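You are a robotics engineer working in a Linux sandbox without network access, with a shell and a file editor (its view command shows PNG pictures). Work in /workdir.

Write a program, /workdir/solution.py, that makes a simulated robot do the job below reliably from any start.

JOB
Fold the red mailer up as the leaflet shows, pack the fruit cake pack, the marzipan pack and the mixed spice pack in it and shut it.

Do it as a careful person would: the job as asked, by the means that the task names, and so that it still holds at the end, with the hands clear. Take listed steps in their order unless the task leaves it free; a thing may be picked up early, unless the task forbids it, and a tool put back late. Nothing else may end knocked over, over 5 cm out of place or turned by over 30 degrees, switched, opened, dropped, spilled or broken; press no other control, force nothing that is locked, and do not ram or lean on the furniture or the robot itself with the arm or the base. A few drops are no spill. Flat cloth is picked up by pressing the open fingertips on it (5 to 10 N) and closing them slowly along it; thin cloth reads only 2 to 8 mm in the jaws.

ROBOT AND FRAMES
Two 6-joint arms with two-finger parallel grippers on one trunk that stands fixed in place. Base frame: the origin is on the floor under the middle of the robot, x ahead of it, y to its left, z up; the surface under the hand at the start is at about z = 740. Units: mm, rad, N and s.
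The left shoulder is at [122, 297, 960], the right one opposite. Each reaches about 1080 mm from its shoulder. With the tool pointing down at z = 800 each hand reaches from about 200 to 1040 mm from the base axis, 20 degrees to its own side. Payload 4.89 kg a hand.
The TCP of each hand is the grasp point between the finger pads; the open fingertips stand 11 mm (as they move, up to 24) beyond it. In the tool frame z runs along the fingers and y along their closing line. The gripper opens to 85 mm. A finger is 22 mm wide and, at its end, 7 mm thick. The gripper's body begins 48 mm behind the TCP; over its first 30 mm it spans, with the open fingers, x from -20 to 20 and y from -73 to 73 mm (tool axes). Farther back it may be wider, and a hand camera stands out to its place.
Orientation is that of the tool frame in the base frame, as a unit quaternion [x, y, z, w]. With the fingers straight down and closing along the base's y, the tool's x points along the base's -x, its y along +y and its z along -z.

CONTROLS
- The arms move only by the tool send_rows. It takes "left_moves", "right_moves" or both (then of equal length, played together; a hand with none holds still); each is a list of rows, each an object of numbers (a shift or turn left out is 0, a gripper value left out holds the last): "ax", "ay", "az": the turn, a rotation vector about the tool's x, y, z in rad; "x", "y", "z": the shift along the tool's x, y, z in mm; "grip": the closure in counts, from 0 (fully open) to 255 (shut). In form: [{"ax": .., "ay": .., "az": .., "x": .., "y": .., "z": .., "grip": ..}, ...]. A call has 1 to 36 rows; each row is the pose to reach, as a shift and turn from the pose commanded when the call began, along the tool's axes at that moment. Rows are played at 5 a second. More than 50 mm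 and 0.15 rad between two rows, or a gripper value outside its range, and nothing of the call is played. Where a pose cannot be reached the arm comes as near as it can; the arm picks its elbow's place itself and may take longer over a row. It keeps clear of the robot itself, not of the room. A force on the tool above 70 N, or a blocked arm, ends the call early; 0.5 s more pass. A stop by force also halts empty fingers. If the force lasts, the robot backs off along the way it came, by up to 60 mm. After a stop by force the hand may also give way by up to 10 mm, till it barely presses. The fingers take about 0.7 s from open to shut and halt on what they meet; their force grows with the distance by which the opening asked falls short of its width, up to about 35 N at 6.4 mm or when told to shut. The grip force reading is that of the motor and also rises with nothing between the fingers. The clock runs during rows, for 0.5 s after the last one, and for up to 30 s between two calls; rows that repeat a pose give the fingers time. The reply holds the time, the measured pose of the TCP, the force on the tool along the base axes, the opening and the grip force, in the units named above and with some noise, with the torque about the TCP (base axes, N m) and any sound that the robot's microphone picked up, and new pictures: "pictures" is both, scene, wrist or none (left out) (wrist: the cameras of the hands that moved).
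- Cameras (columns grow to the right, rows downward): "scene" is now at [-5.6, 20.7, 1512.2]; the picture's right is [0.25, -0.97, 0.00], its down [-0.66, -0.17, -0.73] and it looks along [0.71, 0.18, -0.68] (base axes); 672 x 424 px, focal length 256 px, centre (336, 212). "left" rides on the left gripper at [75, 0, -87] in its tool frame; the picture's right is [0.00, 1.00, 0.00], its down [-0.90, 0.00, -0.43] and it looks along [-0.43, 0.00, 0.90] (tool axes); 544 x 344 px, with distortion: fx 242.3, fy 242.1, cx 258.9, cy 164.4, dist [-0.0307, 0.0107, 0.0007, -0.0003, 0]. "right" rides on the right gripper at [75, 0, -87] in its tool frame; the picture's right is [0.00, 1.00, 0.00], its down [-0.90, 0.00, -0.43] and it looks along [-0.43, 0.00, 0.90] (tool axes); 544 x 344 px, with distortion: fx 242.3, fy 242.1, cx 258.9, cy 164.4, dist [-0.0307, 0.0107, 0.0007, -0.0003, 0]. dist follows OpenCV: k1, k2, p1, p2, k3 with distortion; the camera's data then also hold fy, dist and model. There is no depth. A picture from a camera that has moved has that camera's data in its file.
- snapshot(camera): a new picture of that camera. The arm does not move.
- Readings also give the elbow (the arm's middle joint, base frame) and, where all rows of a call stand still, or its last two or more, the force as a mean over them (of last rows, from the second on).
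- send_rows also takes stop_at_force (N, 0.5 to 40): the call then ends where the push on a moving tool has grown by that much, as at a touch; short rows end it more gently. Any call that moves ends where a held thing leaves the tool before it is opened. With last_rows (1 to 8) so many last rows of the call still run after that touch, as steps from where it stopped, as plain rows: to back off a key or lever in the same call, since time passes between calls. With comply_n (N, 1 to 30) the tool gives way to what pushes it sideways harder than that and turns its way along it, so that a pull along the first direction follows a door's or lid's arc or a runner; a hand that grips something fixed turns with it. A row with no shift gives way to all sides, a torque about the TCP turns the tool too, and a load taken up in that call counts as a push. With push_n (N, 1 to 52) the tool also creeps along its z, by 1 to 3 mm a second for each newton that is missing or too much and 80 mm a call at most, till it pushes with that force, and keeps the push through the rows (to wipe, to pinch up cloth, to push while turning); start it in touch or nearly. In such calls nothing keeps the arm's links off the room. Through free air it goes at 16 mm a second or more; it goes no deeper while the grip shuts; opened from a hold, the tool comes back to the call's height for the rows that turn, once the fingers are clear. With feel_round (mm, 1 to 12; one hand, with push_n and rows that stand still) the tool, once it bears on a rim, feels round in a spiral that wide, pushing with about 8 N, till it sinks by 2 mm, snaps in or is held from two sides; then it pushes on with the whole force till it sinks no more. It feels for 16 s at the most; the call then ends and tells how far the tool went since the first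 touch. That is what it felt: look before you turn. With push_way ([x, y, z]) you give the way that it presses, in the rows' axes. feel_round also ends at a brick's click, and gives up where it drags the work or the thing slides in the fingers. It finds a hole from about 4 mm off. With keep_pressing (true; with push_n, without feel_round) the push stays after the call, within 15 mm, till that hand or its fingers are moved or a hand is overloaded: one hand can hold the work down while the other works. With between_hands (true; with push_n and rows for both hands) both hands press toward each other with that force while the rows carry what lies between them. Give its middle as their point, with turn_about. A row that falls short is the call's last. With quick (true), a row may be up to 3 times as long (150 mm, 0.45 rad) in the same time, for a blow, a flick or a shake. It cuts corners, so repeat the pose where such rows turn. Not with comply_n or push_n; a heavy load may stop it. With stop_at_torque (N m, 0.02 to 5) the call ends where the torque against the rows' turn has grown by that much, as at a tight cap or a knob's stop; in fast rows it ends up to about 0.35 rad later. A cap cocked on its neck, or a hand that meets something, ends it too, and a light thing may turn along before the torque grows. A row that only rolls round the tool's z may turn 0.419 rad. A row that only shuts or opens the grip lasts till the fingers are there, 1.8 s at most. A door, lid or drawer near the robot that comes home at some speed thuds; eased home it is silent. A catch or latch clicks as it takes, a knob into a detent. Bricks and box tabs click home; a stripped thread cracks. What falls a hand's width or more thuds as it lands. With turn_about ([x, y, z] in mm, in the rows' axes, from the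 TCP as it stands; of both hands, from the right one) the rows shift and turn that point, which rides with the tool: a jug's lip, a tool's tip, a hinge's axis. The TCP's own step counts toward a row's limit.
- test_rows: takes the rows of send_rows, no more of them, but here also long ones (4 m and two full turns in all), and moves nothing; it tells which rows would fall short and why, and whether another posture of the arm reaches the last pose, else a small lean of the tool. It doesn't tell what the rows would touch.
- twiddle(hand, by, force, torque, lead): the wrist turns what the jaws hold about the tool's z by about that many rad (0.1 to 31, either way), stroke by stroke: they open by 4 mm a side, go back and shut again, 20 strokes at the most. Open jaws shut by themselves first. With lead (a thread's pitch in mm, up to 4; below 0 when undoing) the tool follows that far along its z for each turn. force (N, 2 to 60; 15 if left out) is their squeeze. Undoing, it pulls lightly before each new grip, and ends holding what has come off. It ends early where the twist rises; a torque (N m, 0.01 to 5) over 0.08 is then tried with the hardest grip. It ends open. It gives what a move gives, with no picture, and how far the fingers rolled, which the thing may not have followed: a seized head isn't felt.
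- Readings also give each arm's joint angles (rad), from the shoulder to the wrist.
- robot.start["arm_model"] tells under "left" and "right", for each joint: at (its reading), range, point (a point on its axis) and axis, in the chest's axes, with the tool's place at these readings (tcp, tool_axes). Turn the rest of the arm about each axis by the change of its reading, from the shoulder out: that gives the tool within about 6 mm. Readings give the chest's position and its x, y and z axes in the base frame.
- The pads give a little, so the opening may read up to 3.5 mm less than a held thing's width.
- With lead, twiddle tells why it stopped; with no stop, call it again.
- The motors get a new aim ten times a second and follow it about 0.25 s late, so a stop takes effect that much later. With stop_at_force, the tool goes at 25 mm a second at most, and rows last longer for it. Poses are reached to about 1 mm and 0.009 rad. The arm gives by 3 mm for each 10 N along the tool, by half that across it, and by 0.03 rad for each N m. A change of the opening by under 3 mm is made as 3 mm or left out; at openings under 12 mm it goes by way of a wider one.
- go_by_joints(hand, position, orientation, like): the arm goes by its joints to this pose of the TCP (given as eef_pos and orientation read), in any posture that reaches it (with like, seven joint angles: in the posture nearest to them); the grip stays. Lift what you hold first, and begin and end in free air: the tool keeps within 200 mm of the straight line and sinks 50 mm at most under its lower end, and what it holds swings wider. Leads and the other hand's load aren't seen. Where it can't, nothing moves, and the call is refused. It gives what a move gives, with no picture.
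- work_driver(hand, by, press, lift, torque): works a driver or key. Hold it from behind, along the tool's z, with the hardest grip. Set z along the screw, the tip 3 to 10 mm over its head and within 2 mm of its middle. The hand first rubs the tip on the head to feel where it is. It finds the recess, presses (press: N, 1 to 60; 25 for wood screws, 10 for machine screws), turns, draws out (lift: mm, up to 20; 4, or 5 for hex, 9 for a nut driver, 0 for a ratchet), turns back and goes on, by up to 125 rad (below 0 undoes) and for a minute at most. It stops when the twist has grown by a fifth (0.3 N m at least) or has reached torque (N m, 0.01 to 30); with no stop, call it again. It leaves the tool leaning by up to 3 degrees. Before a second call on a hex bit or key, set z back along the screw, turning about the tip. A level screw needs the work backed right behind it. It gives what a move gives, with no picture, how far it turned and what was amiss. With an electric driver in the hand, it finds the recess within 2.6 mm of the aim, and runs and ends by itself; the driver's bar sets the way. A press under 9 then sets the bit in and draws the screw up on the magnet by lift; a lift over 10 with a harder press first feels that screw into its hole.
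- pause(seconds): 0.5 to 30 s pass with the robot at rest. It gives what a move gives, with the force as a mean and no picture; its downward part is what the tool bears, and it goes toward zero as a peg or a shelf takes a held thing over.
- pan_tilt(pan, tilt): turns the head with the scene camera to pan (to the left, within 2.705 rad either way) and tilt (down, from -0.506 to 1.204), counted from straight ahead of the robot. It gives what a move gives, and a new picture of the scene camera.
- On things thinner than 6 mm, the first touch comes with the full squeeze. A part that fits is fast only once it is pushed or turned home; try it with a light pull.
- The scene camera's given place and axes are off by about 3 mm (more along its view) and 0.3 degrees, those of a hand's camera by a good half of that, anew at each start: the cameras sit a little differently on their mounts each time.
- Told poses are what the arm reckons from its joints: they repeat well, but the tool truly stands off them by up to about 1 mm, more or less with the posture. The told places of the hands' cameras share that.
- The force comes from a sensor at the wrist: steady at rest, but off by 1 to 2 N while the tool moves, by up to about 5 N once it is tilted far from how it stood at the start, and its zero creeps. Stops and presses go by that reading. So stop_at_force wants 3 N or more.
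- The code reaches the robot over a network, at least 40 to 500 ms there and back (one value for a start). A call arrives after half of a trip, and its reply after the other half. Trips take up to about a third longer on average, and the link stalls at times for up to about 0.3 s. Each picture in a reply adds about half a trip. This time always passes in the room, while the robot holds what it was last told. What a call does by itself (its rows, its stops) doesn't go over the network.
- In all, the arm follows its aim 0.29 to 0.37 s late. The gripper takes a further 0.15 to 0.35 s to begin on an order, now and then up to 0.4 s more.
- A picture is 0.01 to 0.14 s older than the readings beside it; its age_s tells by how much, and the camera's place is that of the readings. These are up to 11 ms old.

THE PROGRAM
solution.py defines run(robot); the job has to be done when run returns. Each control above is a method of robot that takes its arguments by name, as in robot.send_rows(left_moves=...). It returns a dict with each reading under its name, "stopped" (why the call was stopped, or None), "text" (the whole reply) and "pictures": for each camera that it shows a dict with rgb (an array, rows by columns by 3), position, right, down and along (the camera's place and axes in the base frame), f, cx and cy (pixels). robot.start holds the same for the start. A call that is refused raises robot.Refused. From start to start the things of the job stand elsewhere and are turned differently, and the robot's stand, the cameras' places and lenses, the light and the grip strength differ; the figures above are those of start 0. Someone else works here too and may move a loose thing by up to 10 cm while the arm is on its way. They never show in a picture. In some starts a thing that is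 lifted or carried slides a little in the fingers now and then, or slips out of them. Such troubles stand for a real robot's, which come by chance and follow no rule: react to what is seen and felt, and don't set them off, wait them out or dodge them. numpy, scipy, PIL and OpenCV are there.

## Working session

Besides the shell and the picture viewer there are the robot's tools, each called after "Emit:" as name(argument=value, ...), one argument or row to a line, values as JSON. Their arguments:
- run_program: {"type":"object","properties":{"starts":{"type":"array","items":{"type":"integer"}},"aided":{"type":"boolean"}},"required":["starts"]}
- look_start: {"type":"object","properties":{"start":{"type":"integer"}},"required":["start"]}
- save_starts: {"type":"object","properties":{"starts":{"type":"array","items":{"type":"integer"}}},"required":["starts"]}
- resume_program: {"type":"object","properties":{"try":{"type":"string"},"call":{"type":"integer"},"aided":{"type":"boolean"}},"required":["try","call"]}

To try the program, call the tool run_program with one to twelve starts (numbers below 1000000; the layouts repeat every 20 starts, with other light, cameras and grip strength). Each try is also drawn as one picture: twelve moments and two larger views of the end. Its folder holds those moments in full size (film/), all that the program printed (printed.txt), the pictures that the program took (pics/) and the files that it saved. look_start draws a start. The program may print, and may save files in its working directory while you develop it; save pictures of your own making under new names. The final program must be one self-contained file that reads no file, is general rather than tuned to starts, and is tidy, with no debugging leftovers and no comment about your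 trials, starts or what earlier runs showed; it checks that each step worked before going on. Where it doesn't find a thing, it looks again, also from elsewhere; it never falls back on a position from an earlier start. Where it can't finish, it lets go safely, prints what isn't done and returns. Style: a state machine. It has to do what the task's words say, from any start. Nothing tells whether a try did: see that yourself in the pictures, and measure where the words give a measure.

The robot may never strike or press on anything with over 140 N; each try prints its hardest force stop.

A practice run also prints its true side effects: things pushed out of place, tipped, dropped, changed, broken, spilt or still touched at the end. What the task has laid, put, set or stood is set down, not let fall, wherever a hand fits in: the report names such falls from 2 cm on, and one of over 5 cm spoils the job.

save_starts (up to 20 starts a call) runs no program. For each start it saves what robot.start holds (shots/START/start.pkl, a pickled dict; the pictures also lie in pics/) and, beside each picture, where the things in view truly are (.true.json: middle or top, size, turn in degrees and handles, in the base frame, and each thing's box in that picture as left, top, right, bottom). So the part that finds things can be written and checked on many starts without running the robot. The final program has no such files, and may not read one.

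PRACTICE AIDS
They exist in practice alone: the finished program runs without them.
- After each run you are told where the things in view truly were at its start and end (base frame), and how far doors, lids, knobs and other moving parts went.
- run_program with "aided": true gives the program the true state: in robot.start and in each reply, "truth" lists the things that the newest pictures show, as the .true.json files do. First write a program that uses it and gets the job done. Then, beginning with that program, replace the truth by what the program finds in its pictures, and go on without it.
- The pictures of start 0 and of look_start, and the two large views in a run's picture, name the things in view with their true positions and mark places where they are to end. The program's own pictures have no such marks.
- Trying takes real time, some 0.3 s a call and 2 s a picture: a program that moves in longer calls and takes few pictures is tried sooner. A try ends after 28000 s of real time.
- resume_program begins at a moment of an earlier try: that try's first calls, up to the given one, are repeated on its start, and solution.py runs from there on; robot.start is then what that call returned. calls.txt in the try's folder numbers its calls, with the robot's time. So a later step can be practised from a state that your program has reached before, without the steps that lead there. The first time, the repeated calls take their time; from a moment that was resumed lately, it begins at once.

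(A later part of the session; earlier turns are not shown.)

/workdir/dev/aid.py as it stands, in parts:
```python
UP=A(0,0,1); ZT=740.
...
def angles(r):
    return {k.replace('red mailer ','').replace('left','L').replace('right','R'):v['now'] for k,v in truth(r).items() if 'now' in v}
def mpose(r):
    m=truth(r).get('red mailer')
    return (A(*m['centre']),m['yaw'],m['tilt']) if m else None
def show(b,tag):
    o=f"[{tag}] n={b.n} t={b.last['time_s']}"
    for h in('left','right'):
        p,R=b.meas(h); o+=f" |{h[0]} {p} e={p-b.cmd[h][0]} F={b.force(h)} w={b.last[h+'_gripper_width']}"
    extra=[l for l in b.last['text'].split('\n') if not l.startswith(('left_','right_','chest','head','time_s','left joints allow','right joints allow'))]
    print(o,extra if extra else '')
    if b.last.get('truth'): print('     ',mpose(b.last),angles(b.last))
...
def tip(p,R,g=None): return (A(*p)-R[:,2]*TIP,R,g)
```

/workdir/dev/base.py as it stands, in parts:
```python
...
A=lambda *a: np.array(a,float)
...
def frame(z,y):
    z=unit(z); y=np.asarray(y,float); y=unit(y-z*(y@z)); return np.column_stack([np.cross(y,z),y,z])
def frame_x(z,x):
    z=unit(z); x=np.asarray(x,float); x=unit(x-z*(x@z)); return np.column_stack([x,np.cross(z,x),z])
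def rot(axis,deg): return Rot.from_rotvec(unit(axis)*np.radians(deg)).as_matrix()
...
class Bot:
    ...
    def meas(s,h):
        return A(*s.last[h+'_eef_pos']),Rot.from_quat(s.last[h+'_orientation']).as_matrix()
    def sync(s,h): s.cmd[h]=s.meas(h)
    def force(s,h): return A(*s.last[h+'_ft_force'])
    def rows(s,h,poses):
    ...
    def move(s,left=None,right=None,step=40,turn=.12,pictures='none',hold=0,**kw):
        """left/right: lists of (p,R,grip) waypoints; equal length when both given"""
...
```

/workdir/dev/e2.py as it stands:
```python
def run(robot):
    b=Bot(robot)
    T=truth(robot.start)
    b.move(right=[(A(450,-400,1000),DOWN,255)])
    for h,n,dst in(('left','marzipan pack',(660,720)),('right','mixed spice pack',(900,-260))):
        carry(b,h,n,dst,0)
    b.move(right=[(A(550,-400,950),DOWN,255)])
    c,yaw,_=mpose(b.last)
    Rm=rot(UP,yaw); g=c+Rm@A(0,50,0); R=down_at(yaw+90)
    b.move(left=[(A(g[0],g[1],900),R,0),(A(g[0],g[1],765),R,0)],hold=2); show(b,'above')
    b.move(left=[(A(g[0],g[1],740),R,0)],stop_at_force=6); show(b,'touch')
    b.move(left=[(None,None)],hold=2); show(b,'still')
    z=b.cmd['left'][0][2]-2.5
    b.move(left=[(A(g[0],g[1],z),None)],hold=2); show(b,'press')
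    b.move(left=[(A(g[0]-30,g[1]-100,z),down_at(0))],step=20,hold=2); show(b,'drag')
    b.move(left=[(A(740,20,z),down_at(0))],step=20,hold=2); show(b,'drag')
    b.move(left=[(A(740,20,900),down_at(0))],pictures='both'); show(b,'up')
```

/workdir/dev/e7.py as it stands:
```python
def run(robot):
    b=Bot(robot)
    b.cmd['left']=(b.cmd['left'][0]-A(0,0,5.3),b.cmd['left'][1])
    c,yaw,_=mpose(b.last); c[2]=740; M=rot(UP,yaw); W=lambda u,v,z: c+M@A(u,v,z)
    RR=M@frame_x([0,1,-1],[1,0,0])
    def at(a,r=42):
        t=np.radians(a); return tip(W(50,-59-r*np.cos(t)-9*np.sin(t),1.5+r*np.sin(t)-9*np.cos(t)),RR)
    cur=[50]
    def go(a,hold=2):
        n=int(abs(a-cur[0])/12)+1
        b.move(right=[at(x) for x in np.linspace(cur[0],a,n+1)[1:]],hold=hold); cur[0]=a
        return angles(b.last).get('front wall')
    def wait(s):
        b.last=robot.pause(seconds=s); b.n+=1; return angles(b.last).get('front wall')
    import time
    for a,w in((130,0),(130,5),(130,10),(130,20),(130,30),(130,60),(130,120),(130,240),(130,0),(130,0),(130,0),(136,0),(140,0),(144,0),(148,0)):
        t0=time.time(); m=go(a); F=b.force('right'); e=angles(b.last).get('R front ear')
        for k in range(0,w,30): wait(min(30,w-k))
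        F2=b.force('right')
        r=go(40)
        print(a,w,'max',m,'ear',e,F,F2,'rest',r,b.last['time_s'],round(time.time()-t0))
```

View /workdir/v1.png

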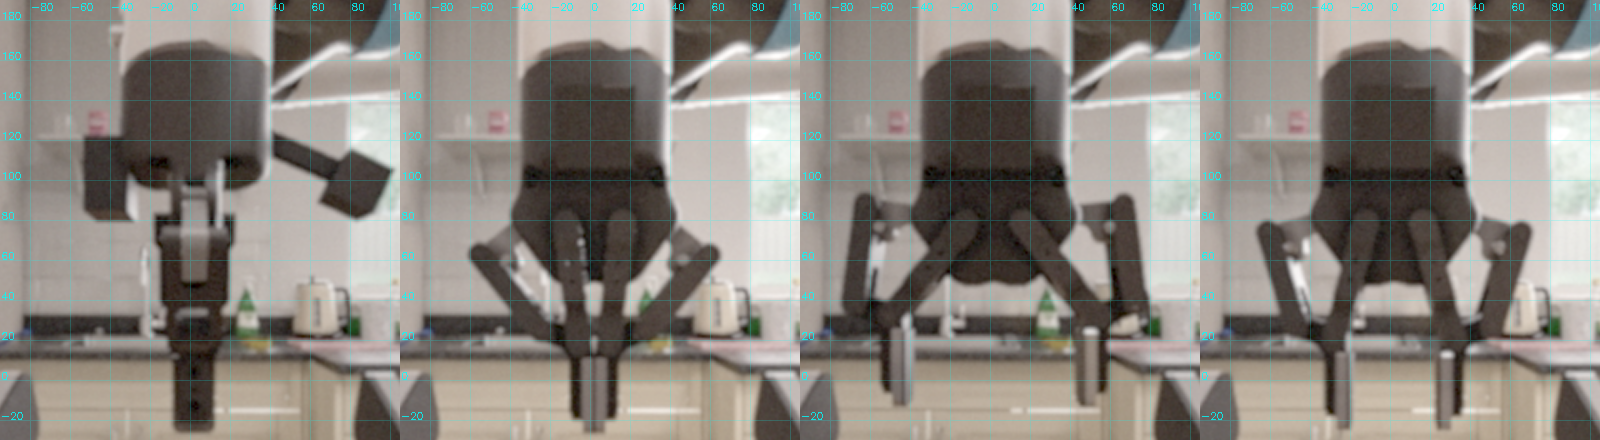

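```bash
cd /workdir; cat > dev/kin.py <<'E'
class Arm:
    """Joint-space model of one arm, from the start's arm_model."""
    def __init__(s,model,chest):
        idx=[0,1,3,4,5,6]
        s.q0=np.array(model['at'])[idx]; s.lim=np.array(model['range'])[idx]
        s.pt=np.array(model['point'])[idx]+chest; s.ax=np.array([unit(model['axis'][i]) for i in idx])
        s.p0=np.array(model['tcp'])+chest; s.R0=Rot.from_matrix(np.array(model['tool_axes']).T).as_matrix()
        s.K=[np.cross(np.eye(3),a) for a in s.ax]
    def fk(s,q):
        R=np.eye(3); t=np.zeros(3); pts=[]; axs=[]
        for i in range(6):
            pts.append(R@s.pt[i]+t); axs.append(R@s.ax[i]); d=q[i]-s.q0[i]; K=s.K[i]
            Ri=np.eye(3)+np.sin(d)*K+(1-np.cos(d))*K@K
            t=t+R@(s.pt[i]-Ri@s.pt[i]); R=R@Ri
        return R@s.p0+t,R@s.R0,np.array(pts),np.array(axs)
    def ik(s,p,R,q,iters=30):
        q=np.array(q,float)
        for _ in range(iters):
            pc,Rc,pts,axs=s.fk(q)
            e=np.r_[p-pc,300*Rot.from_matrix(R@Rc.T).as_rotvec()]
            if np.linalg.norm(e)<.05: break
            J=np.vstack([np.cross(axs,pc-pts).T,300*axs.T])
            dq=J.T@np.linalg.solve(J@J.T+25*np.eye(6),e)
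            q=np.clip(q+dq*min(1,.4/np.abs(dq).max()),s.lim[:,0],s.lim[:,1])
        return q,np.linalg.norm(e)
E
cat > dev/sim.py <<'E'
"""Rough offline model of the cell, for designing motions."""
import numpy as np, mujoco, cv2, pickle, copy
from scipy.spatial.transform import Rotation as Rot
from scipy.spatial import ConvexHull
unit=lambda v: np.asarray(v,float)/np.linalg.norm(v)
exec(open('/workdir/dev/kin.py').read())
sym=lambda P:P+[(-u,v) for u,v in P[::-1]]
PAN={'base':(None,None,None,0,sym([(93.4,-58.9),(93.4,58.9)])),
 'front wall':('base',(0,-58.9),(-1,0),180,sym([(90,-116.2),(90,-58.9)])),
 'back wall':('base',(0,58.9),(1,0),180,sym([(90,58.9),(90,117)])),
 'lid':('back wall',(0,117),(1,0),164,sym([(82,117),(82,231.6)])),
 'tuck flap':('lid',(0,231.6),(1,0),152,sym([(76,231.6),(76,268),(71,279),(60,283.5)]))}
for n,s in(('right',1),('left',-1)):
    m=lambda P:[(s*u,v) for u,v in P]
    PAN[n+' front ear']=('front wall',(s*90,0),(0,-s),52,m([(90,-62),(141,-62),(143.5,-64.5),(143.5,-98.5),(119,-112),(90,-114.2)]))
    PAN[n+' back ear']=('back wall',(s*90,0),(0,-s),52,m([(90,62),(141,62),(143.5,64.5),(143.5,99),(119,112.5),(90,115)]))
    PAN[n+' outer wall']=('base',(s*93.4,0),(0,-s),119,m([(93.4,-60),(151.5,-60),(151.5,60),(93.4,60)]))
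    PAN[n+' wall top']=(n+' outer wall',(s*151.5,0),(0,-s),112,m([(151.5,-56),(158.2,-56),(158.2,56),(151.5,56)]))
    PAN[n+' inner wall']=(n+' wall top',(s*158.2,0),(0,-s),112,m([(158.2,-55.7),(212.7,-53),(212.7,53),(158.2,55.7)]))
    PAN[n+' lid wing']=('lid',(s*82,0),(0,-s),105,m([(82,120),(94,124),(108,136),(120,152),(129.5,168),(129.5,208),(82,225)]))
PACKS={'fruit cake pack':((96,44,30),.08,(230,220,190)),'marzipan pack':((72,34,18),.04,(220,190,40)),'mixed spice pack':((56,36,20),.02,(30,130,60))}
def f(v,k=1e-3): return ' '.join(f'{x*k:.6g}' for x in np.ravel(v))
def prism(P,ax,a,b):
    return np.array([np.insert(np.array(p,float),ax,t) for p in P for t in(a,b)])
def circ(r,n=12,c=(0,0)): return [(c[0]+r*np.cos(t),c[1]+r*np.sin(t)) for t in np.arange(n)*2*np.pi/n]
def bar(a,b,r): return circ(r,8,a)+circ(r,8,b)
class Sim:
    class Refused(Exception): pass
    def __init__(s,start=12,pos=(690,20),yaw=-90,edge=600,packs=None,rest=None,ratio=1.,table=None):
        s.args=dict(start=start,pos=pos,yaw=yaw,edge=edge,packs=packs,rest=rest,ratio=ratio,table=table)
        st=pickle.load(open(f'/workdir/shots/{start}/start.pkl','rb')); s.st=st; s.ratio=ratio
        s.arm={h:Arm(st['arm_model'][h],np.array(st['chest position'])) for h in('left','right')}
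        s.q={h:s.arm[h].q0.copy() for h in s.arm}; s.verts={}; s.col={}; meshes=[]
        def geom(name,V,col,cls,mass=None):
            s.verts[name]=np.array(V,float); s.col[name]=col; meshes.append(f'<mesh name="{name}" vertex="{f(V)}"/>')
            return f'<geom name="{name}" type="mesh" mesh="{name}" class="{cls}"'+(f' mass="{mass}"' if mass else '')+'/>'
        def panel(n):
            par,pv,ax,L,P=PAN[n]; V=prism(P,2,-1.5,1.5); area=ConvexHull(P).volume
            x=f'<body name="{n}">' if par else f'<body name="{n}" pos="{f([*pos,741.5])}" euler="0 0 {np.radians(yaw)}"><freejoint name="base"/>'
            if par: x+=f'<joint name="{n}" pos="{f([*pv,0])}" axis="{ax[0]} {ax[1]} 0" damping="{L*2e-5}" armature="3e-5"/>'
            x+=geom(n,V,(190,40,40) if par else (150,30,30),'card',area*5e-7)
            return x+''.join(panel(k) for k in PAN if PAN[k][0]==n)+'</body>'
        body=panel('base'); eq=act=exc=''
        for n in('left','right'):
            exc+=f'<exclude body1="{n} outer wall" body2="{n} inner wall"/>'
        for h in('left','right'):
            p=st[h+'_eef_pos']; c=(90,110,200) if h=='left' else (90,170,110); cl='g'+h[0]
            body+=f'<body name="{h}_m" mocap="true" pos="{f(p)}" quat="0 0 1 0"><site name="{h}_m"/></body>'
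            body+=f'<body name="{h}" pos="{f(p)}" quat="0 0 1 0" gravcomp="1"><joint name="{h}" type="free"/><site name="{h}"/><inertial pos="0 0 0" mass="1.5" diaginertia=".01 .01 .01"/>'
            body+=geom(h+'_palm',prism([(-28,-49),(28,-49),(42,-80),(38,-98),(-38,-98),(-42,-80)],0,-19,19),c,cl)
            body+=geom(h+'_can',prism(circ(38),2,-95,-215),c,cl)+geom(h+'_plug',prism([(-33,-22),(-54,-22),(-54,22),(-33,22)],2,-80,-125),c,cl)
            body+=geom(h+'_cam',prism([(63,-93),(83,-82),(100,-104),(78,-116)],1,-22,22),c,cl)+geom(h+'_stalk',prism(bar((36,-120),(70,-103),5),1,-10,10),c,cl)
            for k in(1,-1):
                n=f'{h}{k}'; m=lambda P:[(k*y,z) for y,z in P]; I='<inertial pos="0 0 0" mass=".02" diaginertia="1e-5 1e-5 1e-5"/>'
                body+=f'<body name="{n}a" gravcomp="1">{I}<joint name="{n}a" pos="{f([0,k*13.2,-78])}" axis="{k} 0 0" armature=".002" damping=".3"/>'
                body+=geom(n+'_link',prism(m(bar((13.2,-78),(38,-48.5),6)),0,-19,19),c,cl)+geom(n+'_link2',prism(m(bar((38,-48.5),(50.2,-34),5.5)),0,-14.5,14.5),c,cl)
                body+=f'<body name="{n}f" gravcomp="1">{I}<joint name="{n}f" pos="{f([0,k*50.2,-34])}" axis="{k} 0 0" armature=".002"/>'
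                body+=geom(n+'_pad',prism(m([(42.5,-27),(49.4,-27),(49.4,10.5),(42.5,10.5)]),0,-11,11),(200,200,200),cl)
                body+=geom(n+'_back',prism(m([(49,-28),(55.5,-28),(54,4),(49,4)]),0,-8,8),c,cl)
                body+=geom(n+'_heel',prism(m([(46,-28),(56,-26),(70,-34),(74,-41),(68,-46),(48,-38)]),0,-13,13),c,cl)+'</body></body>'
                body+=f'<body name="{n}b" gravcomp="1">{I}<joint name="{n}b" pos="{f([0,k*30.6,-84])}" axis="{k} 0 0" armature=".002"/>'
                body+=geom(n+'_coupler',prism(m(bar((62.1,-88),(67.8,-40.3),6)),0,-8,8),c,cl)+geom(n+'_driver',prism(m(bar((30.6,-84),(62,-82),8)),0,-12,12),c,cl)+'</body>'
                eq+=f'<joint joint1="{n}f" joint2="{n}a" polycoef="0 -1 0 0 0" solref=".004 1" solimp=".99 .999 .001"/><joint joint1="{n}b" joint2="{n}a" solref=".004 1" solimp=".99 .999 .001"/>'
            body+='</body>'; eq+=f'<joint joint1="{h}1a" joint2="{h}-1a" solref=".004 1" solimp=".99 .999 .001"/>'
            for g,k,d in(('1 0 0 0 0 0',4000,130),('0 1 0 0 0 0',4000,130),('0 0 1 0 0 0',2400,100),('0 0 0 1 0 0',33,1),('0 0 0 0 1 0',33,1),('0 0 0 0 0 1',33,1)):
                act+=f'<position site="{h}" refsite="{h}_m" gear="{g}" kp="{k}" kv="{d}"/>'
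            act+=f'<position name="{h}" joint="{h}1a" kp="60" forcerange="-3.8 3.8"/>'
        for n,(x,y,a) in (packs or {}).items():
            sz,ms,c=PACKS[n]; V=prism([(i*sz[0]/2,j*sz[1]/2) for i,j in((1,1),(1,-1),(-1,-1),(-1,1))],2,-sz[2]/2,sz[2]/2)
            body+=f'<body name="{n}" pos="{f([x,y,740+sz[2]/2])}" euler="0 0 {np.radians(a)}"><freejoint/>{geom(n,V,c,"pack",ms)}</body>'
        s.packs=list(packs or {})
        tc,ta=table or ((edge+350,310),0); s.table=(tc,ta)
        xml=f'''<mujoco><compiler angle="radian"/><option timestep=".002" integrator="implicitfast" cone="elliptic" impratio="5"/>
<default><geom solref=".006 1" solimp=".95 .99 .001" friction=".7"/><default class="card"><geom priority="2" friction=".45" contype="1" conaffinity="15"/></default>
<default class="pack"><geom contype="1" conaffinity="15"/></default>
<default class="gl"><geom contype="2" conaffinity="13"/></default><default class="gr"><geom contype="4" conaffinity="11"/></default></default>
<asset>{''.join(meshes)}</asset><worldbody><geom name="table" type="box" pos="{f([*tc,725])}" euler="0 0 {np.radians(ta)}" size=".35 .61 .015" contype="8" conaffinity="7"/>{body}</worldbody>
<contact>{exc}</contact><equality>{eq}</equality><actuator>{act}</actuator></mujoco>'''
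        s.m=mujoco.MjModel.from_xml_string(xml); s.d=mujoco.MjData(s.m)
        s.cr=[n for n in PAN if n!='base']; s.jid=np.array([s.m.joint(n).id for n in s.cr]); s.qa=s.m.jnt_qposadr[s.jid]
        s.My=np.array([PAN[n][3]*.9e-3 for n in s.cr]); s.rest=np.radians([(rest or {}).get(n,0.) for n in s.cr]); s.top=np.abs(s.rest)/.6
        s.d.qpos[s.qa]=s.rest; s.held=np.zeros(len(s.cr)); s.click={}
        s.cmd={h:(np.array(st[h+'_eef_pos']),np.diag([-1.,1,-1])) for h in s.arm}; s.g={h:0. for h in s.arm}; s.gnow=dict(s.g)
        s.hull={}
        for n,V in s.verts.items():
            H=ConvexHull(V); F={}
            for sx,e in zip(H.simplices,H.equations): F.setdefault(tuple(np.round(e,3)),set()).update(sx)
            s.hull[n]=[]
            for e,ids in F.items():
                P=V[list(ids)]; c=P.mean(0); a=unit(P[0]-c); b=np.cross(e[:3],a); s.hull[n].append((P[np.argsort(np.arctan2((P-c)@b,(P-c)@a))],np.array(e[:3])))
        s.frames=[]; s.touch={}; s.minel={h:9 for h in s.arm}; s.warn=set(); s.fmax=0
        mujoco.mj_forward(s.m,s.d); s.creases(); s.start=s.reply()
    def save(s,fn): pickle.dump((s.args,{k:getattr(s,k) for k in('q','rest','top','held','click','cmd','g','gnow')},{k:getattr(s.d,k).copy() for k in('qpos','qvel','ctrl','mocap_pos','mocap_quat')},s.d.time),open(fn,'wb'))
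    @staticmethod
    def load(fn):
        a,x,d,t=pickle.load(open(fn,'rb')); s=Sim(**a); s.__dict__.update(x); s.d.time=t
        for k,v in d.items(): getattr(s.d,k)[:]=v
        s.creases(); mujoco.mj_forward(s.m,s.d); s.start=s.reply(); return s
    def creases(s,dt=.02):
        q=s.d.qpos[s.qa]; s.top=np.maximum(s.top,np.abs(q)); span=np.maximum(np.radians(10),.48*s.top)/s.ratio
        s.rest=np.clip(s.rest,q-span,q+span); lim=span*.835
        s.rest+=(np.clip(s.rest,q-lim,q+lim)-s.rest)*dt/2.5
        k=s.My/span; r=s.rest.copy()
        for n in('left','right'):
            i=[s.cr.index(n+x) for x in(' outer wall',' wall top',' inner wall')]
            if np.degrees(q[i[1]]+q[i[2]])>177 and abs(np.degrees(q[i].sum())-270)<8 and n not in s.click: s.click[n]=s.d.time
            if n in s.click: r[i]=np.pi/2; k[i]=2
        s.m.jnt_stiffness[s.jid]=k; s.m.qpos_spring[s.qa]=r
    def pose(s,n): b=s.d.body(n); return b.xpos*1e3,b.xmat.reshape(3,3).copy()
    def force(s,h):
        F=np.zeros(3); w=np.zeros(6); root=s.m.body(h).id
        for i,c in enumerate(s.d.contact):
            r=[s.m.body_rootid[s.m.geom_bodyid[g]]==root for g in(c.geom1,c.geom2)]
            if r[0]!=r[1]:
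                mujoco.mj_contactForce(s.m,s.d,i,w); F+=c.frame.reshape(3,3).T@w[:3]*(1 if r[1] else -1)
                k=(s.m.geom(c.geom1).name,s.m.geom(c.geom2).name); k=k if r[0] else k[::-1]
                if w[0]>.2: k=(k[0][0]+'_'+k[0].split('_')[1],k[1]); s.touch[k]=max(s.touch.get(k,0),w[0])
        s.fmax=max(s.fmax,np.linalg.norm(F)); return F
    def tick(s):
        for i,h in enumerate(('left','right')):
            p,R=s.cmd[h]; s.d.mocap_pos[i]=p/1e3; s.d.mocap_quat[i]=np.roll(Rot.from_matrix(R).as_quat(),1)
            s.gnow[h]+=np.clip(s.g[h]-s.gnow[h],-7,7); y=(85*(1-s.gnow[h]/255)-(6 if s.gnow[h]>=255 else 0))/2-5.5
            s.d.ctrl[7*i+6]=np.arcsin(37/57.5)-np.arcsin(y/57.5)
        s.creases(); mujoco.mj_step(s.m,s.d,10)
    def width(s,h): return 2*(57.5*np.sin(np.arcsin(37/57.5)-s.d.joint(h+'1a').qpos[0])+5.5)
    def reply(s,stopped=None,text=''):
        r=dict(time_s=round(s.d.time,1),stopped=stopped,text=text,pictures={},arm_model=s.st['arm_model']); r['chest position']=s.st['chest position']
        for h in s.arm:
            p,R=s.pose(h); r[h+'_eef_pos']=p.round(1).tolist(); r[h+'_orientation']=Rot.from_matrix(R).as_quat().tolist(); r[h+'_ft_force']=s.force(h).round(1).tolist()
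            r[h+'_gripper_width']=round(s.width(h),1); r[h+'_joint angles']=np.insert(s.q[h],2,0).tolist(); r[h+'_finger_force']=0
        T=[]
        for n in['base']+s.packs:
            p,R=s.pose(n); T.append(dict(name='red mailer' if n=='base' else n,centre=p.round(1).tolist(),yaw=round(np.degrees(np.arctan2(R[1,0],R[0,0])),1),tilt=round(np.degrees(np.arccos(min(1,R[2,2])))),size=(PACKS.get(n) or [0])[0]))
        T+=[dict(name='red mailer '+n,now=round(float(np.degrees(a)),1)) for n,a in zip(s.cr,s.d.qpos[s.qa])]; r['truth']=T
        return r
    def links(s,h):
        p,R,P,X=s.arm[h].fk(s.q[h]); n=X[1]*(1 if (P[1]-P[0])@X[1]>0 else -1)
        return [(P[1],P[2]+n*138,58),(P[2],P[3],45),(P[3]-n*30,P[4],42),(P[4]-unit(P[5]-P[4])*45,P[5],42),(P[5]-R[:,2]*55,p-R[:,2]*200,42)]
    def check(s):
        L={h:s.links(h)+[(s.cmd[h][0]-s.cmd[h][1][:,2]*200,s.cmd[h][0]-s.cmd[h][1][:,2]*110,40)] for h in s.arm}; t=np.linspace(0,1,9)[:,None]
        for i,(a,b,r) in enumerate(L['left']):
            for j,(c,d,q) in enumerate(L['right']):
                if np.linalg.norm((a+t*(b-a))[:,None]-(c+t*(d-c))[None],axis=-1).min()<r+q+15: s.warn.add(f'arms near {i}-{j}')
        for h in L:
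            for i,(a,b,r) in enumerate(L[h][1:]):
                if min(a[2],b[2])-r<750: s.warn.add(f'{h} link {i+1} low')
    def pause(s,seconds):
        for _ in range(int(seconds/.02)): s.tick()
        return s.reply()
    def send_rows(s,left_moves=None,right_moves=None,pictures=None,stop_at_force=None,**kw):
        mv={h:r for h,r in(('left',left_moves),('right',right_moves)) if r}; c0=dict(s.cmd); F0={h:s.force(h) for h in mv}; stop=None; text=''
        for i in range(len(next(iter(mv.values())))):
            a=dict(s.cmd); b={}; n=10
            for h in mv:
                r=mv[h][i]; p,R=c0[h]; b[h]=(p+R@[r.get(k,0) for k in'xyz'],R@Rot.from_rotvec([r.get(k,0) for k in('ax','ay','az')]).as_matrix())
                s.g[h]=r.get('grip',s.g[h]); s.q[h],e=s.arm[h].ik(*b[h],s.q[h]); s.minel[h]=min(s.minel[h],s.q[h][2])
                if e>1: s.warn.add(f'{h} UNREACHABLE q={s.q[h].round(1)[[2,4,5]]}')
                if stop_at_force: n=max(n,int(np.linalg.norm(b[h][0]-a[h][0])/.5))
            s.check(); w={h:Rot.from_matrix(a[h][1].T@b[h][1]).as_rotvec() for h in mv}
            for k in range(1,n+1):
                for h in mv: s.cmd[h]=(a[h][0]+(b[h][0]-a[h][0])*k/n,a[h][1]@Rot.from_rotvec(w[h]*k/n).as_matrix())
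                s.tick()
                if stop_at_force or k%3==0:
                    F={h:s.force(h) for h in s.arm}
                    if any(np.linalg.norm(F[h])>70 for h in F): stop='force above 70 N'
                    if stop_at_force and any(np.linalg.norm(F[h]-F0[h])>stop_at_force for h in mv): stop='stopped in row: the force on the tool changed by as much as was asked'
                if stop: break
            if stop:
                for h in mv: s.cmd[h]=(s.pose(h)[0]+(s.cmd[h][0]-s.pose(h)[0])*.3,s.cmd[h][1])
                break
            if getattr(s,'film',0) and i%s.film==s.film-1: s.shot()
        for _ in range(25): s.tick()
        return s.reply(stop,text)
    def polys(s):
        out=[]
        for n,H in s.hull.items():
            b=s.m.geom_bodyid[s.m.geom(n).id]; p=s.d.xpos[b]*1e3; R=s.d.xmat[b].reshape(3,3)
            out+=[(P@R.T+p,R@N,s.col[n]) for P,N in H]
        return out
    def shot(s,tag=''): s.frames.append((s.polys(),s.pose('base'),f'{s.d.time:.1f} {tag}'))
    def render(s,fr,view,W=320,H=250,scale=.8,centre=(0,0,60)):
        polys,(c,Rb),tag=fr; yaw=np.arctan2(Rb[1,0],Rb[0,0]); M=Rot.from_euler('z',yaw).as_matrix()
        z=M@unit(view); x=unit(np.cross(z,[0,0,1])) if abs(z[2])<.99 else M[:,0]; y=np.cross(z,x); C=np.array([x,y,z]); o=np.r_[c[:2],740]+M@np.array(centre,float)
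        im=np.full((H,W,3),245,'u1'); zb=np.full((H,W),1e9); Y,X=np.mgrid[:H,:W]
        tc,ta=s.table; T=Rot.from_euler('z',ta,degrees=True).apply([[-350,-610,0],[350,-610,0],[350,610,0],[-350,610,0]])+[*tc,740]
        px=lambda Q:Q[:,:2]*scale+[W/2,H/2]
        cv2.fillPoly(im,[px((T-o)@C.T).astype('i4')],(225,205,170))
        for P,N,col in polys:
            n=C@N
            if n[2]>-.01: continue
            Q=(P-o)@C.T; q=px(Q); x0,y0=np.maximum(q.min(0).astype(int)-1,0); x1,y1=np.minimum(q.max(0).astype(int)+2,[W,H])
            if x1<=x0 or y1<=y0: continue
            mk=np.zeros((y1-y0,x1-x0),'u1'); pp=[((q-[x0,y0])*16).astype('i4')]; cv2.fillPoly(mk,pp,1,8,4); cv2.polylines(mk,pp,True,2,1,8,4)
            D=np.clip((n@Q[0]-n[0]*(X[y0:y1,x0:x1]-W/2)/scale-n[1]*(Y[y0:y1,x0:x1]-H/2)/scale)/n[2],Q[:,2].min(),Q[:,2].max())
            ok=(mk>0)&(D<zb[y0:y1,x0:x1]); zb[y0:y1,x0:x1][ok]=D[ok]; sh=.75+.35*abs(N@unit([.3,.5,1]))
            im[y0:y1,x0:x1][ok]=np.clip(np.array(col)*sh,0,255); im[y0:y1,x0:x1][ok&(mk==2)]=np.array(col)*.4
        cv2.putText(im,tag,(3,12),0,.4,(0,0,0)); cv2.rectangle(im,(0,0),(W-1,H-1),(0,0,0)); return im
    def sheet(s,fn,views,cols=5,last=15,**kw):
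        fr=s.frames if len(s.frames)<=last else [s.frames[int(i)] for i in np.linspace(0,len(s.frames)-1,last)]
        ims=[np.vstack([s.render(x,v,**kw) for v in views]) for x in fr]; ims+=[ims[0]*0]*(-len(ims)%cols)
        cv2.imwrite(fn,np.vstack([np.hstack(ims[i:i+cols]) for i in range(0,len(ims),cols)])[...,::-1])
    def note(s,tag,shot=True):
        r=s.reply(); m=r['truth'][0]
        an={n.replace('left ','L').replace('right ','R').replace(' wall','').replace('wall ','').replace(' ',''):round(float(np.degrees(a))) for n,a in zip(s.cr,s.d.qpos[s.qa]) if abs(a)>.03}
        print(f"[{tag}] t={r['time_s']}",m['centre'],m['yaw'],f"tilt{m['tilt']}",' '.join(f'{k}={v}' for k,v in an.items()),'|',' '.join(f'{a}>{b.replace("left ","L").replace("right ","R").replace(" ","")}:{v:.0f}' for (a,b),v in s.touch.items()),f'| Fmax {s.fmax:.0f} elbow {min(s.minel.values()):.2f}',sorted(s.warn)[:3] or '',s.click or '')
        s.touch={}; s.warn=set(); s.minel={h:9 for h in s.arm}; s.fmax=0
        if shot: s.shot(tag)
E
cat > dev/t0.py <<'E'
import sys,time; sys.path.insert(0,'/workdir/dev')
from sim import Sim
exec(open('dev/base.py').read()); exec(open('dev/aid.py').read())
s=Sim(pos=(679,170),yaw=-90); b=Bot(s); t0=time.time()
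c,yaw,_=mpose(b.last); c[2]=740; M=rot(UP,yaw); W=lambda u,v,z: c+M@A(u,v,z)
RL=M@frame_x([0.5,-0.2,-1],[-1,0,0]); RR=M@frame_x([0,1,-1],[1,0,0])
b.move(left=[tip(W(-30,30,100),RL,255),tip(W(-30,30,25),RL)],hold=1)
b.move(left=[tip(W(-30,30,0),RL)],stop_at_force=5)
b.move(left=[(b.cmd['left'][0]-A(0,0,6),None)],right=[tip(W(50,-160,100),RR,255),tip(W(50,-160,-20),RR),tip(W(50,-110,-20),RR)],hold=2); s.note('under')
def at(a,r=42):
    t=np.radians(a); return tip(W(50,-59-r*np.cos(t)-7*np.sin(t),1.5+r*np.sin(t)-7*np.cos(t)),RR)
for a in(0,20,50,70,90,110,130,90,50):
    b.move(right=[at(a)],step=8,hold=2); s.note(str(a))
print(time.time()-t0)
s.sheet('v1.png',[(-1,.5,-.5)])
E
python3 dev/t0.py
```

```text
STOP stopped in row: the force on the tool changed by as much as was asked
[under] t=10.1 [679.1, 170.2, 741.5] -90.0 tilt0  | l_pad>base:11 | Fmax 17 elbow 1.40  
[0] t=11.6 [680.6, 169.6, 741.6] -89.2 tilt0 front=17 | l_pad>base:11 r_back>frontwall:5 | Fmax 18 elbow 1.68  
[20] t=12.9 [680.8, 169.6, 741.4] -89.1 tilt0 front=28 | r_back>frontwall:3 l_pad>base:11 | Fmax 18 elbow 1.69  
[50] t=14.4 [681.2, 169.3, 741.6] -88.8 tilt0 front=48 | r_back>frontwall:3 l_pad>base:11 | Fmax 18 elbow 1.68  
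[70] t=15.7 [681.9, 169.0, 741.5] -88.4 tilt0 front=64 | r_back>frontwall:3 l_pad>base:11 | Fmax 17 elbow 1.66  
[90] t=17.0 [682.6, 168.7, 741.5] -88.0 tilt0 front=79 | r_back>frontwall:3 l_pad>base:11 r_pad>frontwall:1 | Fmax 17 elbow 1.64  
[110] t=18.3 [683.5, 168.3, 741.5] -87.6 tilt0 front=95 | r_pad>frontwall:4 r_back>frontwall:2 l_pad>base:11 | Fmax 17 elbow 1.61  
[130] t=19.6 [684.3, 168.1, 741.5] -87.2 tilt0 front=113 | r_pad>frontwall:4 l_pad>base:11 | Fmax 17 elbow 1.58  
[90] t=21.3 [684.6, 168.0, 741.5] -87.0 tilt0 front=77 | r_pad>frontwall:4 l_pad>base:12 r_back>frontwall:1 | Fmax 19 elbow 1.59  
[50] t=23.0 [684.6, 168.0, 741.5] -87.0 tilt0 front=62 | r_back>frontwall:1 l_pad>base:11 | Fmax 19 elbow 1.65  
3.25897216796875
```

View /workdir/v1.png

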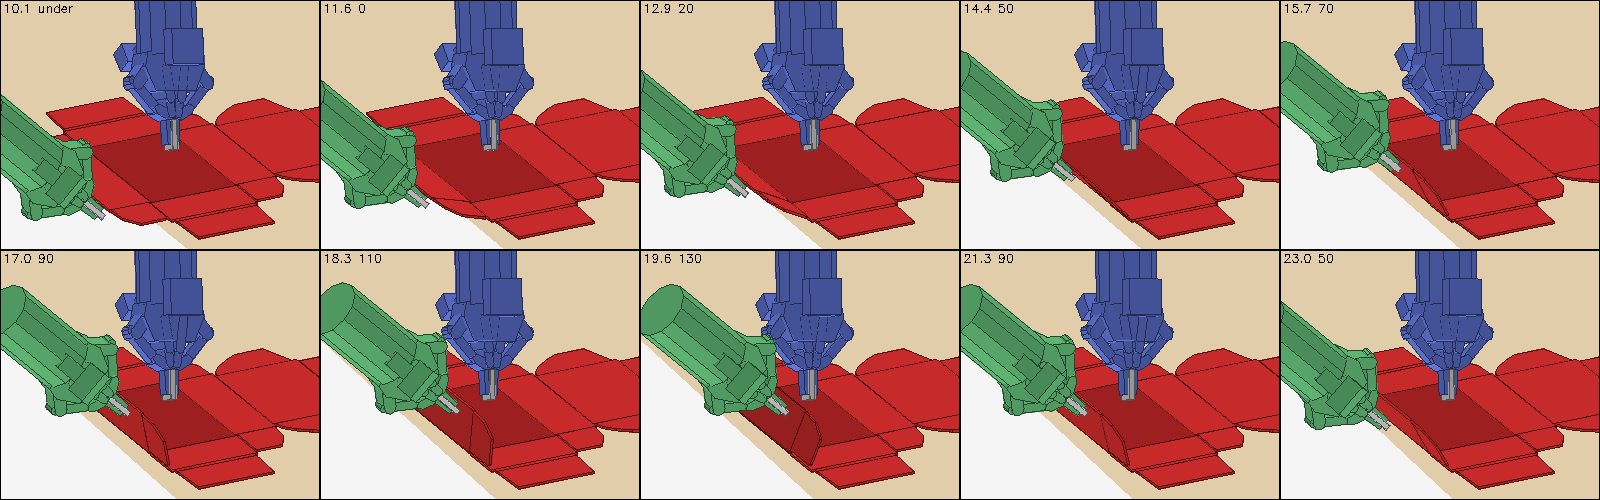

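```bash
cd /workdir
mkdir -p src; cat > src/a_rig.py <<'E'
import cv2
import numpy as np
from scipy.spatial.transform import Rotation

HANDS = ("left", "right")
UP = np.array([0.0, 0.0, 1.0])
TIP = 23.5      # the shut fingertips stand this far beyond the TCP
FACE = 11.0     # half the width of a finger
SHUT, OPEN = 255.0, 0.0


class Trouble(Exception):
    """A step did not work and cannot be put right."""


def vec(*parts):
    return np.array(parts, float)


def unit(v):
    v = np.asarray(v, float)
    return v / np.linalg.norm(v)


def wrap(angle, period=360.0):
    return (angle + period / 2) % period - period / 2


def heading(angle):
    return vec(np.cos(np.radians(angle)), np.sin(np.radians(angle)), 0.0)


def bearing(v):
    return float(np.degrees(np.arctan2(v[1], v[0])))


def turn(axis, angle):
    return Rotation.from_rotvec(unit(axis) * np.radians(angle)).as_matrix()


def turn_between(first, second):
    return Rotation.from_matrix(first.T @ second).as_rotvec()


def tool(camera, lean=None, tilt=0.0):
    """Tool axes: fingers down with the camera towards `camera`, then tilted so that the wrist goes towards `lean`."""
    x = unit([camera[0], camera[1], 0.0])
    axes = np.column_stack([x, np.cross(-UP, x), -UP])
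    return axes if lean is None else turn(np.cross(UP, lean), tilt) @ axes


def other(hand):
    return "right" if hand == "left" else "left"


def side_of(hand):
    return 1.0 if hand == "left" else -1.0


def counts(width):
    return float(np.clip(255.0 * (1.0 - width / 85.0), OPEN, SHUT))


class Pose:
    """Where the shut fingertips are to be, the tool's axes and, if it is to change, the grip."""

    def __init__(self, tip, axes, grip=None):
        self.tip, self.axes, self.grip = np.array(tip, float), axes, grip

    @property
    def tcp(self):
        return self.tip - TIP * self.axes[:, 2]

    def moved(self, shift):
        return Pose(self.tip + shift, self.axes, self.grip)

    def backed(self, distance):
        return self.moved(-distance * self.axes[:, 2])

    def gripping(self, grip):
        return Pose(self.tip, self.axes, grip)

    def turned(self, point, axis, angle):
        rotation = turn(axis, angle)
        return Pose(point + rotation @ (self.tip - point), rotation @ self.axes, self.grip)

    def towards(self, goal, share):
        swing = Rotation.from_rotvec(turn_between(self.axes, goal.axes) * share).as_matrix()
        return Pose(self.tip + (goal.tip - self.tip) * share, self.axes @ swing, goal.grip)


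class Arm:
    """Joint model of one arm, used to tell what it can reach."""

    def __init__(self, model, chest):
        joints = [i for i, (low, high) in enumerate(model["range"]) if high > low]
        self.joints = joints
        self.zero = np.array(model["at"])[joints]
        self.limits = np.array(model["range"])[joints]
        self.points = np.array(model["point"])[joints] + chest
        self.spins = np.array([unit(model["axis"][i]) for i in joints])
        self.tcp = np.array(model["tcp"]) + chest
        self.axes = Rotation.from_matrix(np.array(model["tool_axes"]).T).as_matrix()
        self.foot = self.points[0] * vec(1, 1, 0)

    def forward(self, angles):
        rotation, shift, points, spins = np.eye(3), np.zeros(3), [], []
        steps = Rotation.from_rotvec(self.spins * (angles - self.zero)[:, None]).as_matrix()
        for point, spin, step in zip(self.points, self.spins, steps):
            points.append(rotation @ point + shift)
            spins.append(rotation @ spin)
            shift = shift + rotation @ (point - step @ point)
            rotation = rotation @ step
        return rotation @ self.tcp + shift, rotation @ self.axes, np.array(points), np.array(spins)

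    def solve(self, pose):
        """Joint angles for a pose, or None if there are none."""
        angles = self.zero.copy()
        limits = self.limits.copy()
        limits[-1] = (-9.0, 9.0)
        for _ in range(40):
            tcp, axes, points, spins = self.forward(angles)
            error = np.r_[pose.tcp - tcp, 300 * Rotation.from_matrix(pose.axes @ axes.T).as_rotvec()]
            if np.linalg.norm(error) < 0.3:
                angles[-1] = wrap(angles[-1], 2 * np.pi)
                return angles
            jacobian = np.vstack([np.cross(spins, tcp - points).T, 300 * spins.T])
            step = jacobian.T @ np.linalg.solve(jacobian @ jacobian.T + 25 * np.eye(6), error)
            angles = np.clip(angles + step * min(1.0, 0.4 / np.abs(step).max()), *limits.T)
        return None

    def reaches(self, pose, bend=0.3):
        angles = self.solve(pose)
        return angles is not None and angles[2] > bend and abs(angles[-1]) < self.limits[-1, 1] - 0.12


class Rig:
    """Moves the hands through poses given in the base frame."""

    def __init__(self, robot):
        self.robot = robot
        self.reply = robot.start
        chest = np.array(robot.start["chest position"], float)
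        self.arm = {hand: Arm(robot.start["arm_model"][hand], chest) for hand in HANDS}
        self.aim = {hand: self.measured(hand) for hand in HANDS}

    def measured(self, hand):
        axes = Rotation.from_quat(self.reply[hand + "_orientation"]).as_matrix()
        return Pose(np.array(self.reply[hand + "_eef_pos"]) + TIP * axes[:, 2], axes)

    def force(self, hand):
        return np.array(self.reply[hand + "_ft_force"], float)

    def width(self, hand):
        return float(self.reply[hand + "_gripper_width"])

    def trim(self, hand):
        """Takes the measured place of a hand that is at rest in free air as the commanded one."""
        self.aim[hand] = Pose(self.measured(hand).tip, self.aim[hand].axes)

    def _row(self, hand, pose):
        start = self.aim[hand]
        values = np.r_[start.axes.T @ (pose.tcp - start.tcp), turn_between(start.axes, pose.axes)]
        row = {name: float(value) for name, value in zip(("x", "y", "z", "ax", "ay", "az"), values)}
        if pose.grip is not None:
            row["grip"] = pose.grip
        return row

    def _rows(self, paths, step, swing):
        rows = []
        now = {hand: self.aim[hand] for hand in paths}
        for index in range(max(len(path) for path in paths.values())):
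            goal = {hand: path[min(index, len(path) - 1)] for hand, path in paths.items()}
            count = max(max(np.linalg.norm(goal[hand].tip - now[hand].tip) / step,
                            np.linalg.norm(turn_between(now[hand].axes, goal[hand].axes)) / swing)
                        for hand in paths)
            count = max(1, int(np.ceil(count - 1e-6)))
            rows += [{hand: now[hand].towards(goal[hand], k / count) for hand in paths} for k in range(1, count + 1)]
            now = goal
        return rows

    def play(self, paths, step=45.0, swing=0.14, dwell=0, pictures=None, touch=None):
        """Plays a list of poses for each hand. Tells whether the end was reached without a stop."""
        rows = self._rows(paths, step, swing)
        rows += rows[-1:] * dwell
        while rows:
            count = 0
            while count < min(36, len(rows)) and all(
                    np.linalg.norm(turn_between(self.aim[hand].axes, rows[count][hand].axes)) < 2.8 for hand in paths):
                count += 1
            part, rows = rows[:count], rows[count:]
            call = {hand + "_moves": [self._row(hand, row[hand]) for row in part] for hand in paths}
            if pictures and not rows:
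                call["pictures"] = pictures
            if touch:
                call["stop_at_force"] = touch
            self.reply = self.robot.send_rows(**call)
            if self.reply["stopped"] or "out of reach" in self.reply["text"]:
                for hand in paths:
                    self.aim[hand] = self.measured(hand)
                return False
            for hand in paths:
                self.aim[hand] = part[-1][hand].gripping(None)
        return True

    def move(self, hand, *poses, **options):
        return self.play({hand: poses}, **options)

    def wait(self, seconds):
        self.reply = self.robot.pause(seconds=seconds)
E
cat > dev/w1.py <<'E'
class Job:
    def __init__(s,robot):
        s.rig=Rig(robot); s.robot=robot; s.table=740.; s.angle={}; s.see()
    def see(s):
        T={t['name']:t for t in s.rig.reply['truth']}
        if 'red mailer' in T:
            m=T['red mailer']; s.c=vec(*m['centre'][:2],s.table); s.yaw=m['yaw']; s.M=turn(UP,s.yaw)
        s.angle.update({k[11:]:t['now'] for k,t in T.items() if 'now' in t and 'mailer' in k})
    def note(s,tag):
        if hasattr(s.robot,'note'): return s.robot.note(tag)
        r=s.rig.reply; T={t['name']:t for t in r['truth']}; m=T.get('red mailer',{})
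        an=' '.join(f"{k[11:].replace('left ','L').replace('right ','R').replace(' wall','').replace('wall ','').replace(' ','')}={t['now']:.0f}" for k,t in sorted(T.items()) if abs(t.get('now',0))>1.5)
        ex=[l[:90] for l in r['text'].split('\n') if not l.startswith(('left_','right_','chest','head','time_s','left joints','right joints','stops so'))]
        print(f"[{tag}] t={r['time_s']}",m.get('centre'),m.get('yaw'),m.get('tilt'),an,'FL',s.rig.force('left'),'FR',s.rig.force('right'),ex or '')
    def at(s,u,v,z): return s.c+s.M@vec(u,v,z)
    def way(s,u,v): return s.M@vec(u,v,0)
    def hold(s,hand,pose,force=20.):
        rig=s.rig
        rig.move(hand,pose.backed(90).gripping(SHUT),pose.backed(8))
        rig.move(hand,pose.moved(-4*UP),touch=4)
        rig.move(hand,Pose(rig.aim[hand].tip-UP*force/2.4,pose.axes))
    def scoop(s,hand,hinge,out,L,push,tilt=35.,top=38.):
        rig=s.rig; R=tool(out); start=Pose(hinge+out*(L+FACE+8)+UP*0,R,SHUT)
        rig.move(hand,start.moved(UP*80),start.moved(UP*6),dwell=1); rig.trim(hand)
        rig.move(hand,start.moved(-UP*2),touch=3); s.note('table')
        z=rig.aim[hand].tip[2]-hinge[2]+.3
        F0=rig.force(hand)
        rig.move(hand,start.moved(UP*z))
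        rig.move(hand,start.moved(UP*z-out*14),touch=3); s.note('edge')
        L=(rig.aim[hand].tip-hinge)@out-FACE; print('L',L,'z',z)
        path=[]
        for a in np.r_[0,0,np.arange(4,top+1,4)]:
            t=np.radians(a); R=tool(out,out,tilt*min(1,a/top*1.2)); r=L-push
            p=hinge+out*r*np.cos(t)+UP*(z+r*np.sin(t))
            path.append(Pose(p+R[:,0]*FACE,R))
        rig.move(hand,*path[:2]); s.note('pushed')
        if s.fine:
            for p in path[2:]: rig.move(hand,p); s.note('lift')
        else: rig.move(hand,*path[2:]); s.note('lifted')
    def finger(s,hinge,out,angle,r,R):
        """pose whose fingertip touches the outer face of a flap at this angle and radius"""
        t=np.radians(angle); d=out*np.cos(t)+UP*np.sin(t); n=out*np.sin(t)-UP*np.cos(t)
        gap=1.5+FACE*abs(R[:,0]@n)+7*abs(R[:,1]@n)
        return Pose(hinge+UP*1.5+d*r+n*gap,R)
    def back_wall(s,hand):
        rig=s.rig; holder=other(hand); out=s.way(0,1); hinge=s.at(0,58.9,0)
        s.hold(holder,Pose(s.at(0,-15,3),tool(vec(-1,0,0),-out,45)),20); s.note('hold')
        s.scoop(hand,hinge,out,224.6,2.,top=36)
        R=tool(out,out,45)
        rig.move(hand,*[s.finger(hinge,out,a,r,R) for a,r in((50,212),(62,195),(75,170),(88,130),(97,80),(102,50))],step=25); s.note('up')
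        rig.move(hand,*[s.finger(hinge,out,a,48,R) for a in(112,122,130,135)],step=25); rig.wait(4); s.note('over')
        rig.move(hand,*[s.finger(hinge,out,a,48,R) for a in(120,100,80,70)]); s.note('off')
        rig.play({hand:[rig.aim[hand].moved(out*100+UP*30)],holder:[rig.aim[holder].backed(120)]}); s.note('free')
    def front_wall(s,hand):
        rig=s.rig; holder=other(hand); out=s.way(0,-1); hinge=s.at(0,-58.9,0)
        rig.move(hand,rig.aim[hand].moved(out*100))
        a=rig.aim[holder]; P=Pose(s.at(0,5,3),tool(vec(-1,0,0)))
        rig.move(holder,a.moved(UP*250),P.backed(300))
        s.hold(holder,P,28); s.note('hold')
        s.scoop(hand,hinge,out,57.3,4.,top=40,tilt=25)
        R=tool(out,out,45)
        rig.move(hand,*[s.finger(hinge,out,a,r,R) for a,r in((60,50),(75,46),(90,46),(105,46),(120,46),(130,46),(135,46))],step=25); rig.wait(4); s.note('over')
        rig.move(hand,*[s.finger(hinge,out,a,46,R) for a in(120,100,80,70)]); s.note('off')
        rig.play({hand:[rig.aim[hand].moved(out*100+UP*30)],holder:[rig.aim[holder].backed(250)]}); s.note('free')
E
cat > dev/t1.py <<'E'
import sys,time; sys.path.insert(0,'/workdir/dev')
from sim import Sim
exec(open('src/a_rig.py').read()); exec(open('dev/w1.py').read()); np.set_printoptions(precision=1,suppress=True)
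s=Sim(pos=(700,-20),yaw=0); j=Job(s); j.fine=False
j.rig.play({'left':[Pose((600,350,950),tool(vec(0,1,0)),SHUT)],'right':[Pose((600,-300,950),tool(vec(-1,0,0)),SHUT)]})
j.back_wall('left'); j.see(); j.front_wall('right')
s.sheet('v1.png',[(1,0,-.3)],cols=6,last=18,scale=.5,W=260,H=200,centre=(0,40,90))
E
python3 dev/t1.py
```

```text
[hold] t=6.4 [700.0, -20.2, 741.4] 0.0 tilt0  | r_pad>base:8 | Fmax 26 elbow 1.42  
[table] t=9.1 [700.0, -20.5, 741.4] 0.0 tilt0  | r_pad>base:9 l_pad>table:2 | Fmax 28 elbow 1.65  
[edge] t=10.7 [700.0, -20.6, 741.4] 0.0 tilt0  | r_pad>base:9 l_pad>tuckflap:1 | Fmax 29 elbow 1.68  
L 223.9272770483149 z 0.19999999999997725
[pushed] t=11.6 [700.0, -21.1, 741.4] 0.0 tilt0  | l_pad>tuckflap:1 r_pad>base:8 | Fmax 25 elbow 1.68  
[lifted] t=13.9 [700.0, -21.5, 741.5] 0.0 tilt0 lid=2 | l_pad>tuckflap:2 r_pad>base:9 | Fmax 29 elbow 1.69  
[up] t=17.4 [700.0, -21.4, 741.4] 0.0 tilt0 lid=2 | r_pad>base:8 | Fmax 25 elbow 1.64  
[over] t=22.7 [700.1, -21.5, 741.5] 0.0 tilt0 lid=2 | r_pad>base:8 | Fmax 25 elbow 1.61  
[off] t=24.0 [700.1, -21.5, 741.5] 0.0 tilt0 lid=2 | r_pad>base:8 | Fmax 25 elbow 1.63  
[free] t=25.1 [700.1, -21.5, 741.6] 0.0 tilt0 lid=2 | r_pad>base:7 | Fmax 23 elbow 1.67  
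[hold] t=34.0 [700.1, -21.5, 741.4] 0.0 tilt0 lid=2 | l_pad>base:4 | Fmax 28 elbow 0.82  
[table] t=38.4 [700.1, -21.5, 741.4] 0.0 tilt0 lid=2 | l_pad>base:4 r_pad>table:0 | Fmax 28 elbow 1.48  
[edge] t=39.8 [700.1, -21.5, 741.4] 0.0 tilt0 lid=2 | l_pad>base:4 r_pad>table:1 | Fmax 28 elbow 1.54  
L 60.70004205126557 z 0.20000445159375885
[pushed] t=40.7 [700.1, -21.4, 741.4] 0.0 tilt0 lid=2 | l_pad>base:4 r_pad>frontwall:1 | Fmax 28 elbow 1.55  
[lifted] t=43.2 [700.2, -21.4, 741.4] 0.0 tilt0 lid=2 | r_pad>frontwall:1 l_pad>base:4 | Fmax 28 elbow 1.57  
[over] t=49.5 [700.2, -21.3, 741.4] 0.0 tilt0 lid=2 | l_pad>base:4 l_coupler>right1_link:1 l_coupler>right-1_link:1 r_link>left-1_coupler:1 | Fmax 28 elbow 1.66  
[off] t=50.8 [700.2, -21.4, 741.4] 0.0 tilt0 lid=2 | r_link>left-1_coupler:1 l_pad>base:4 | Fmax 28 elbow 1.67  
[free] t=52.5 [700.2, -21.4, 741.6] 0.0 tilt0 lid=2 | l_pad>base:3 | Fmax 28 elbow 0.97  
```

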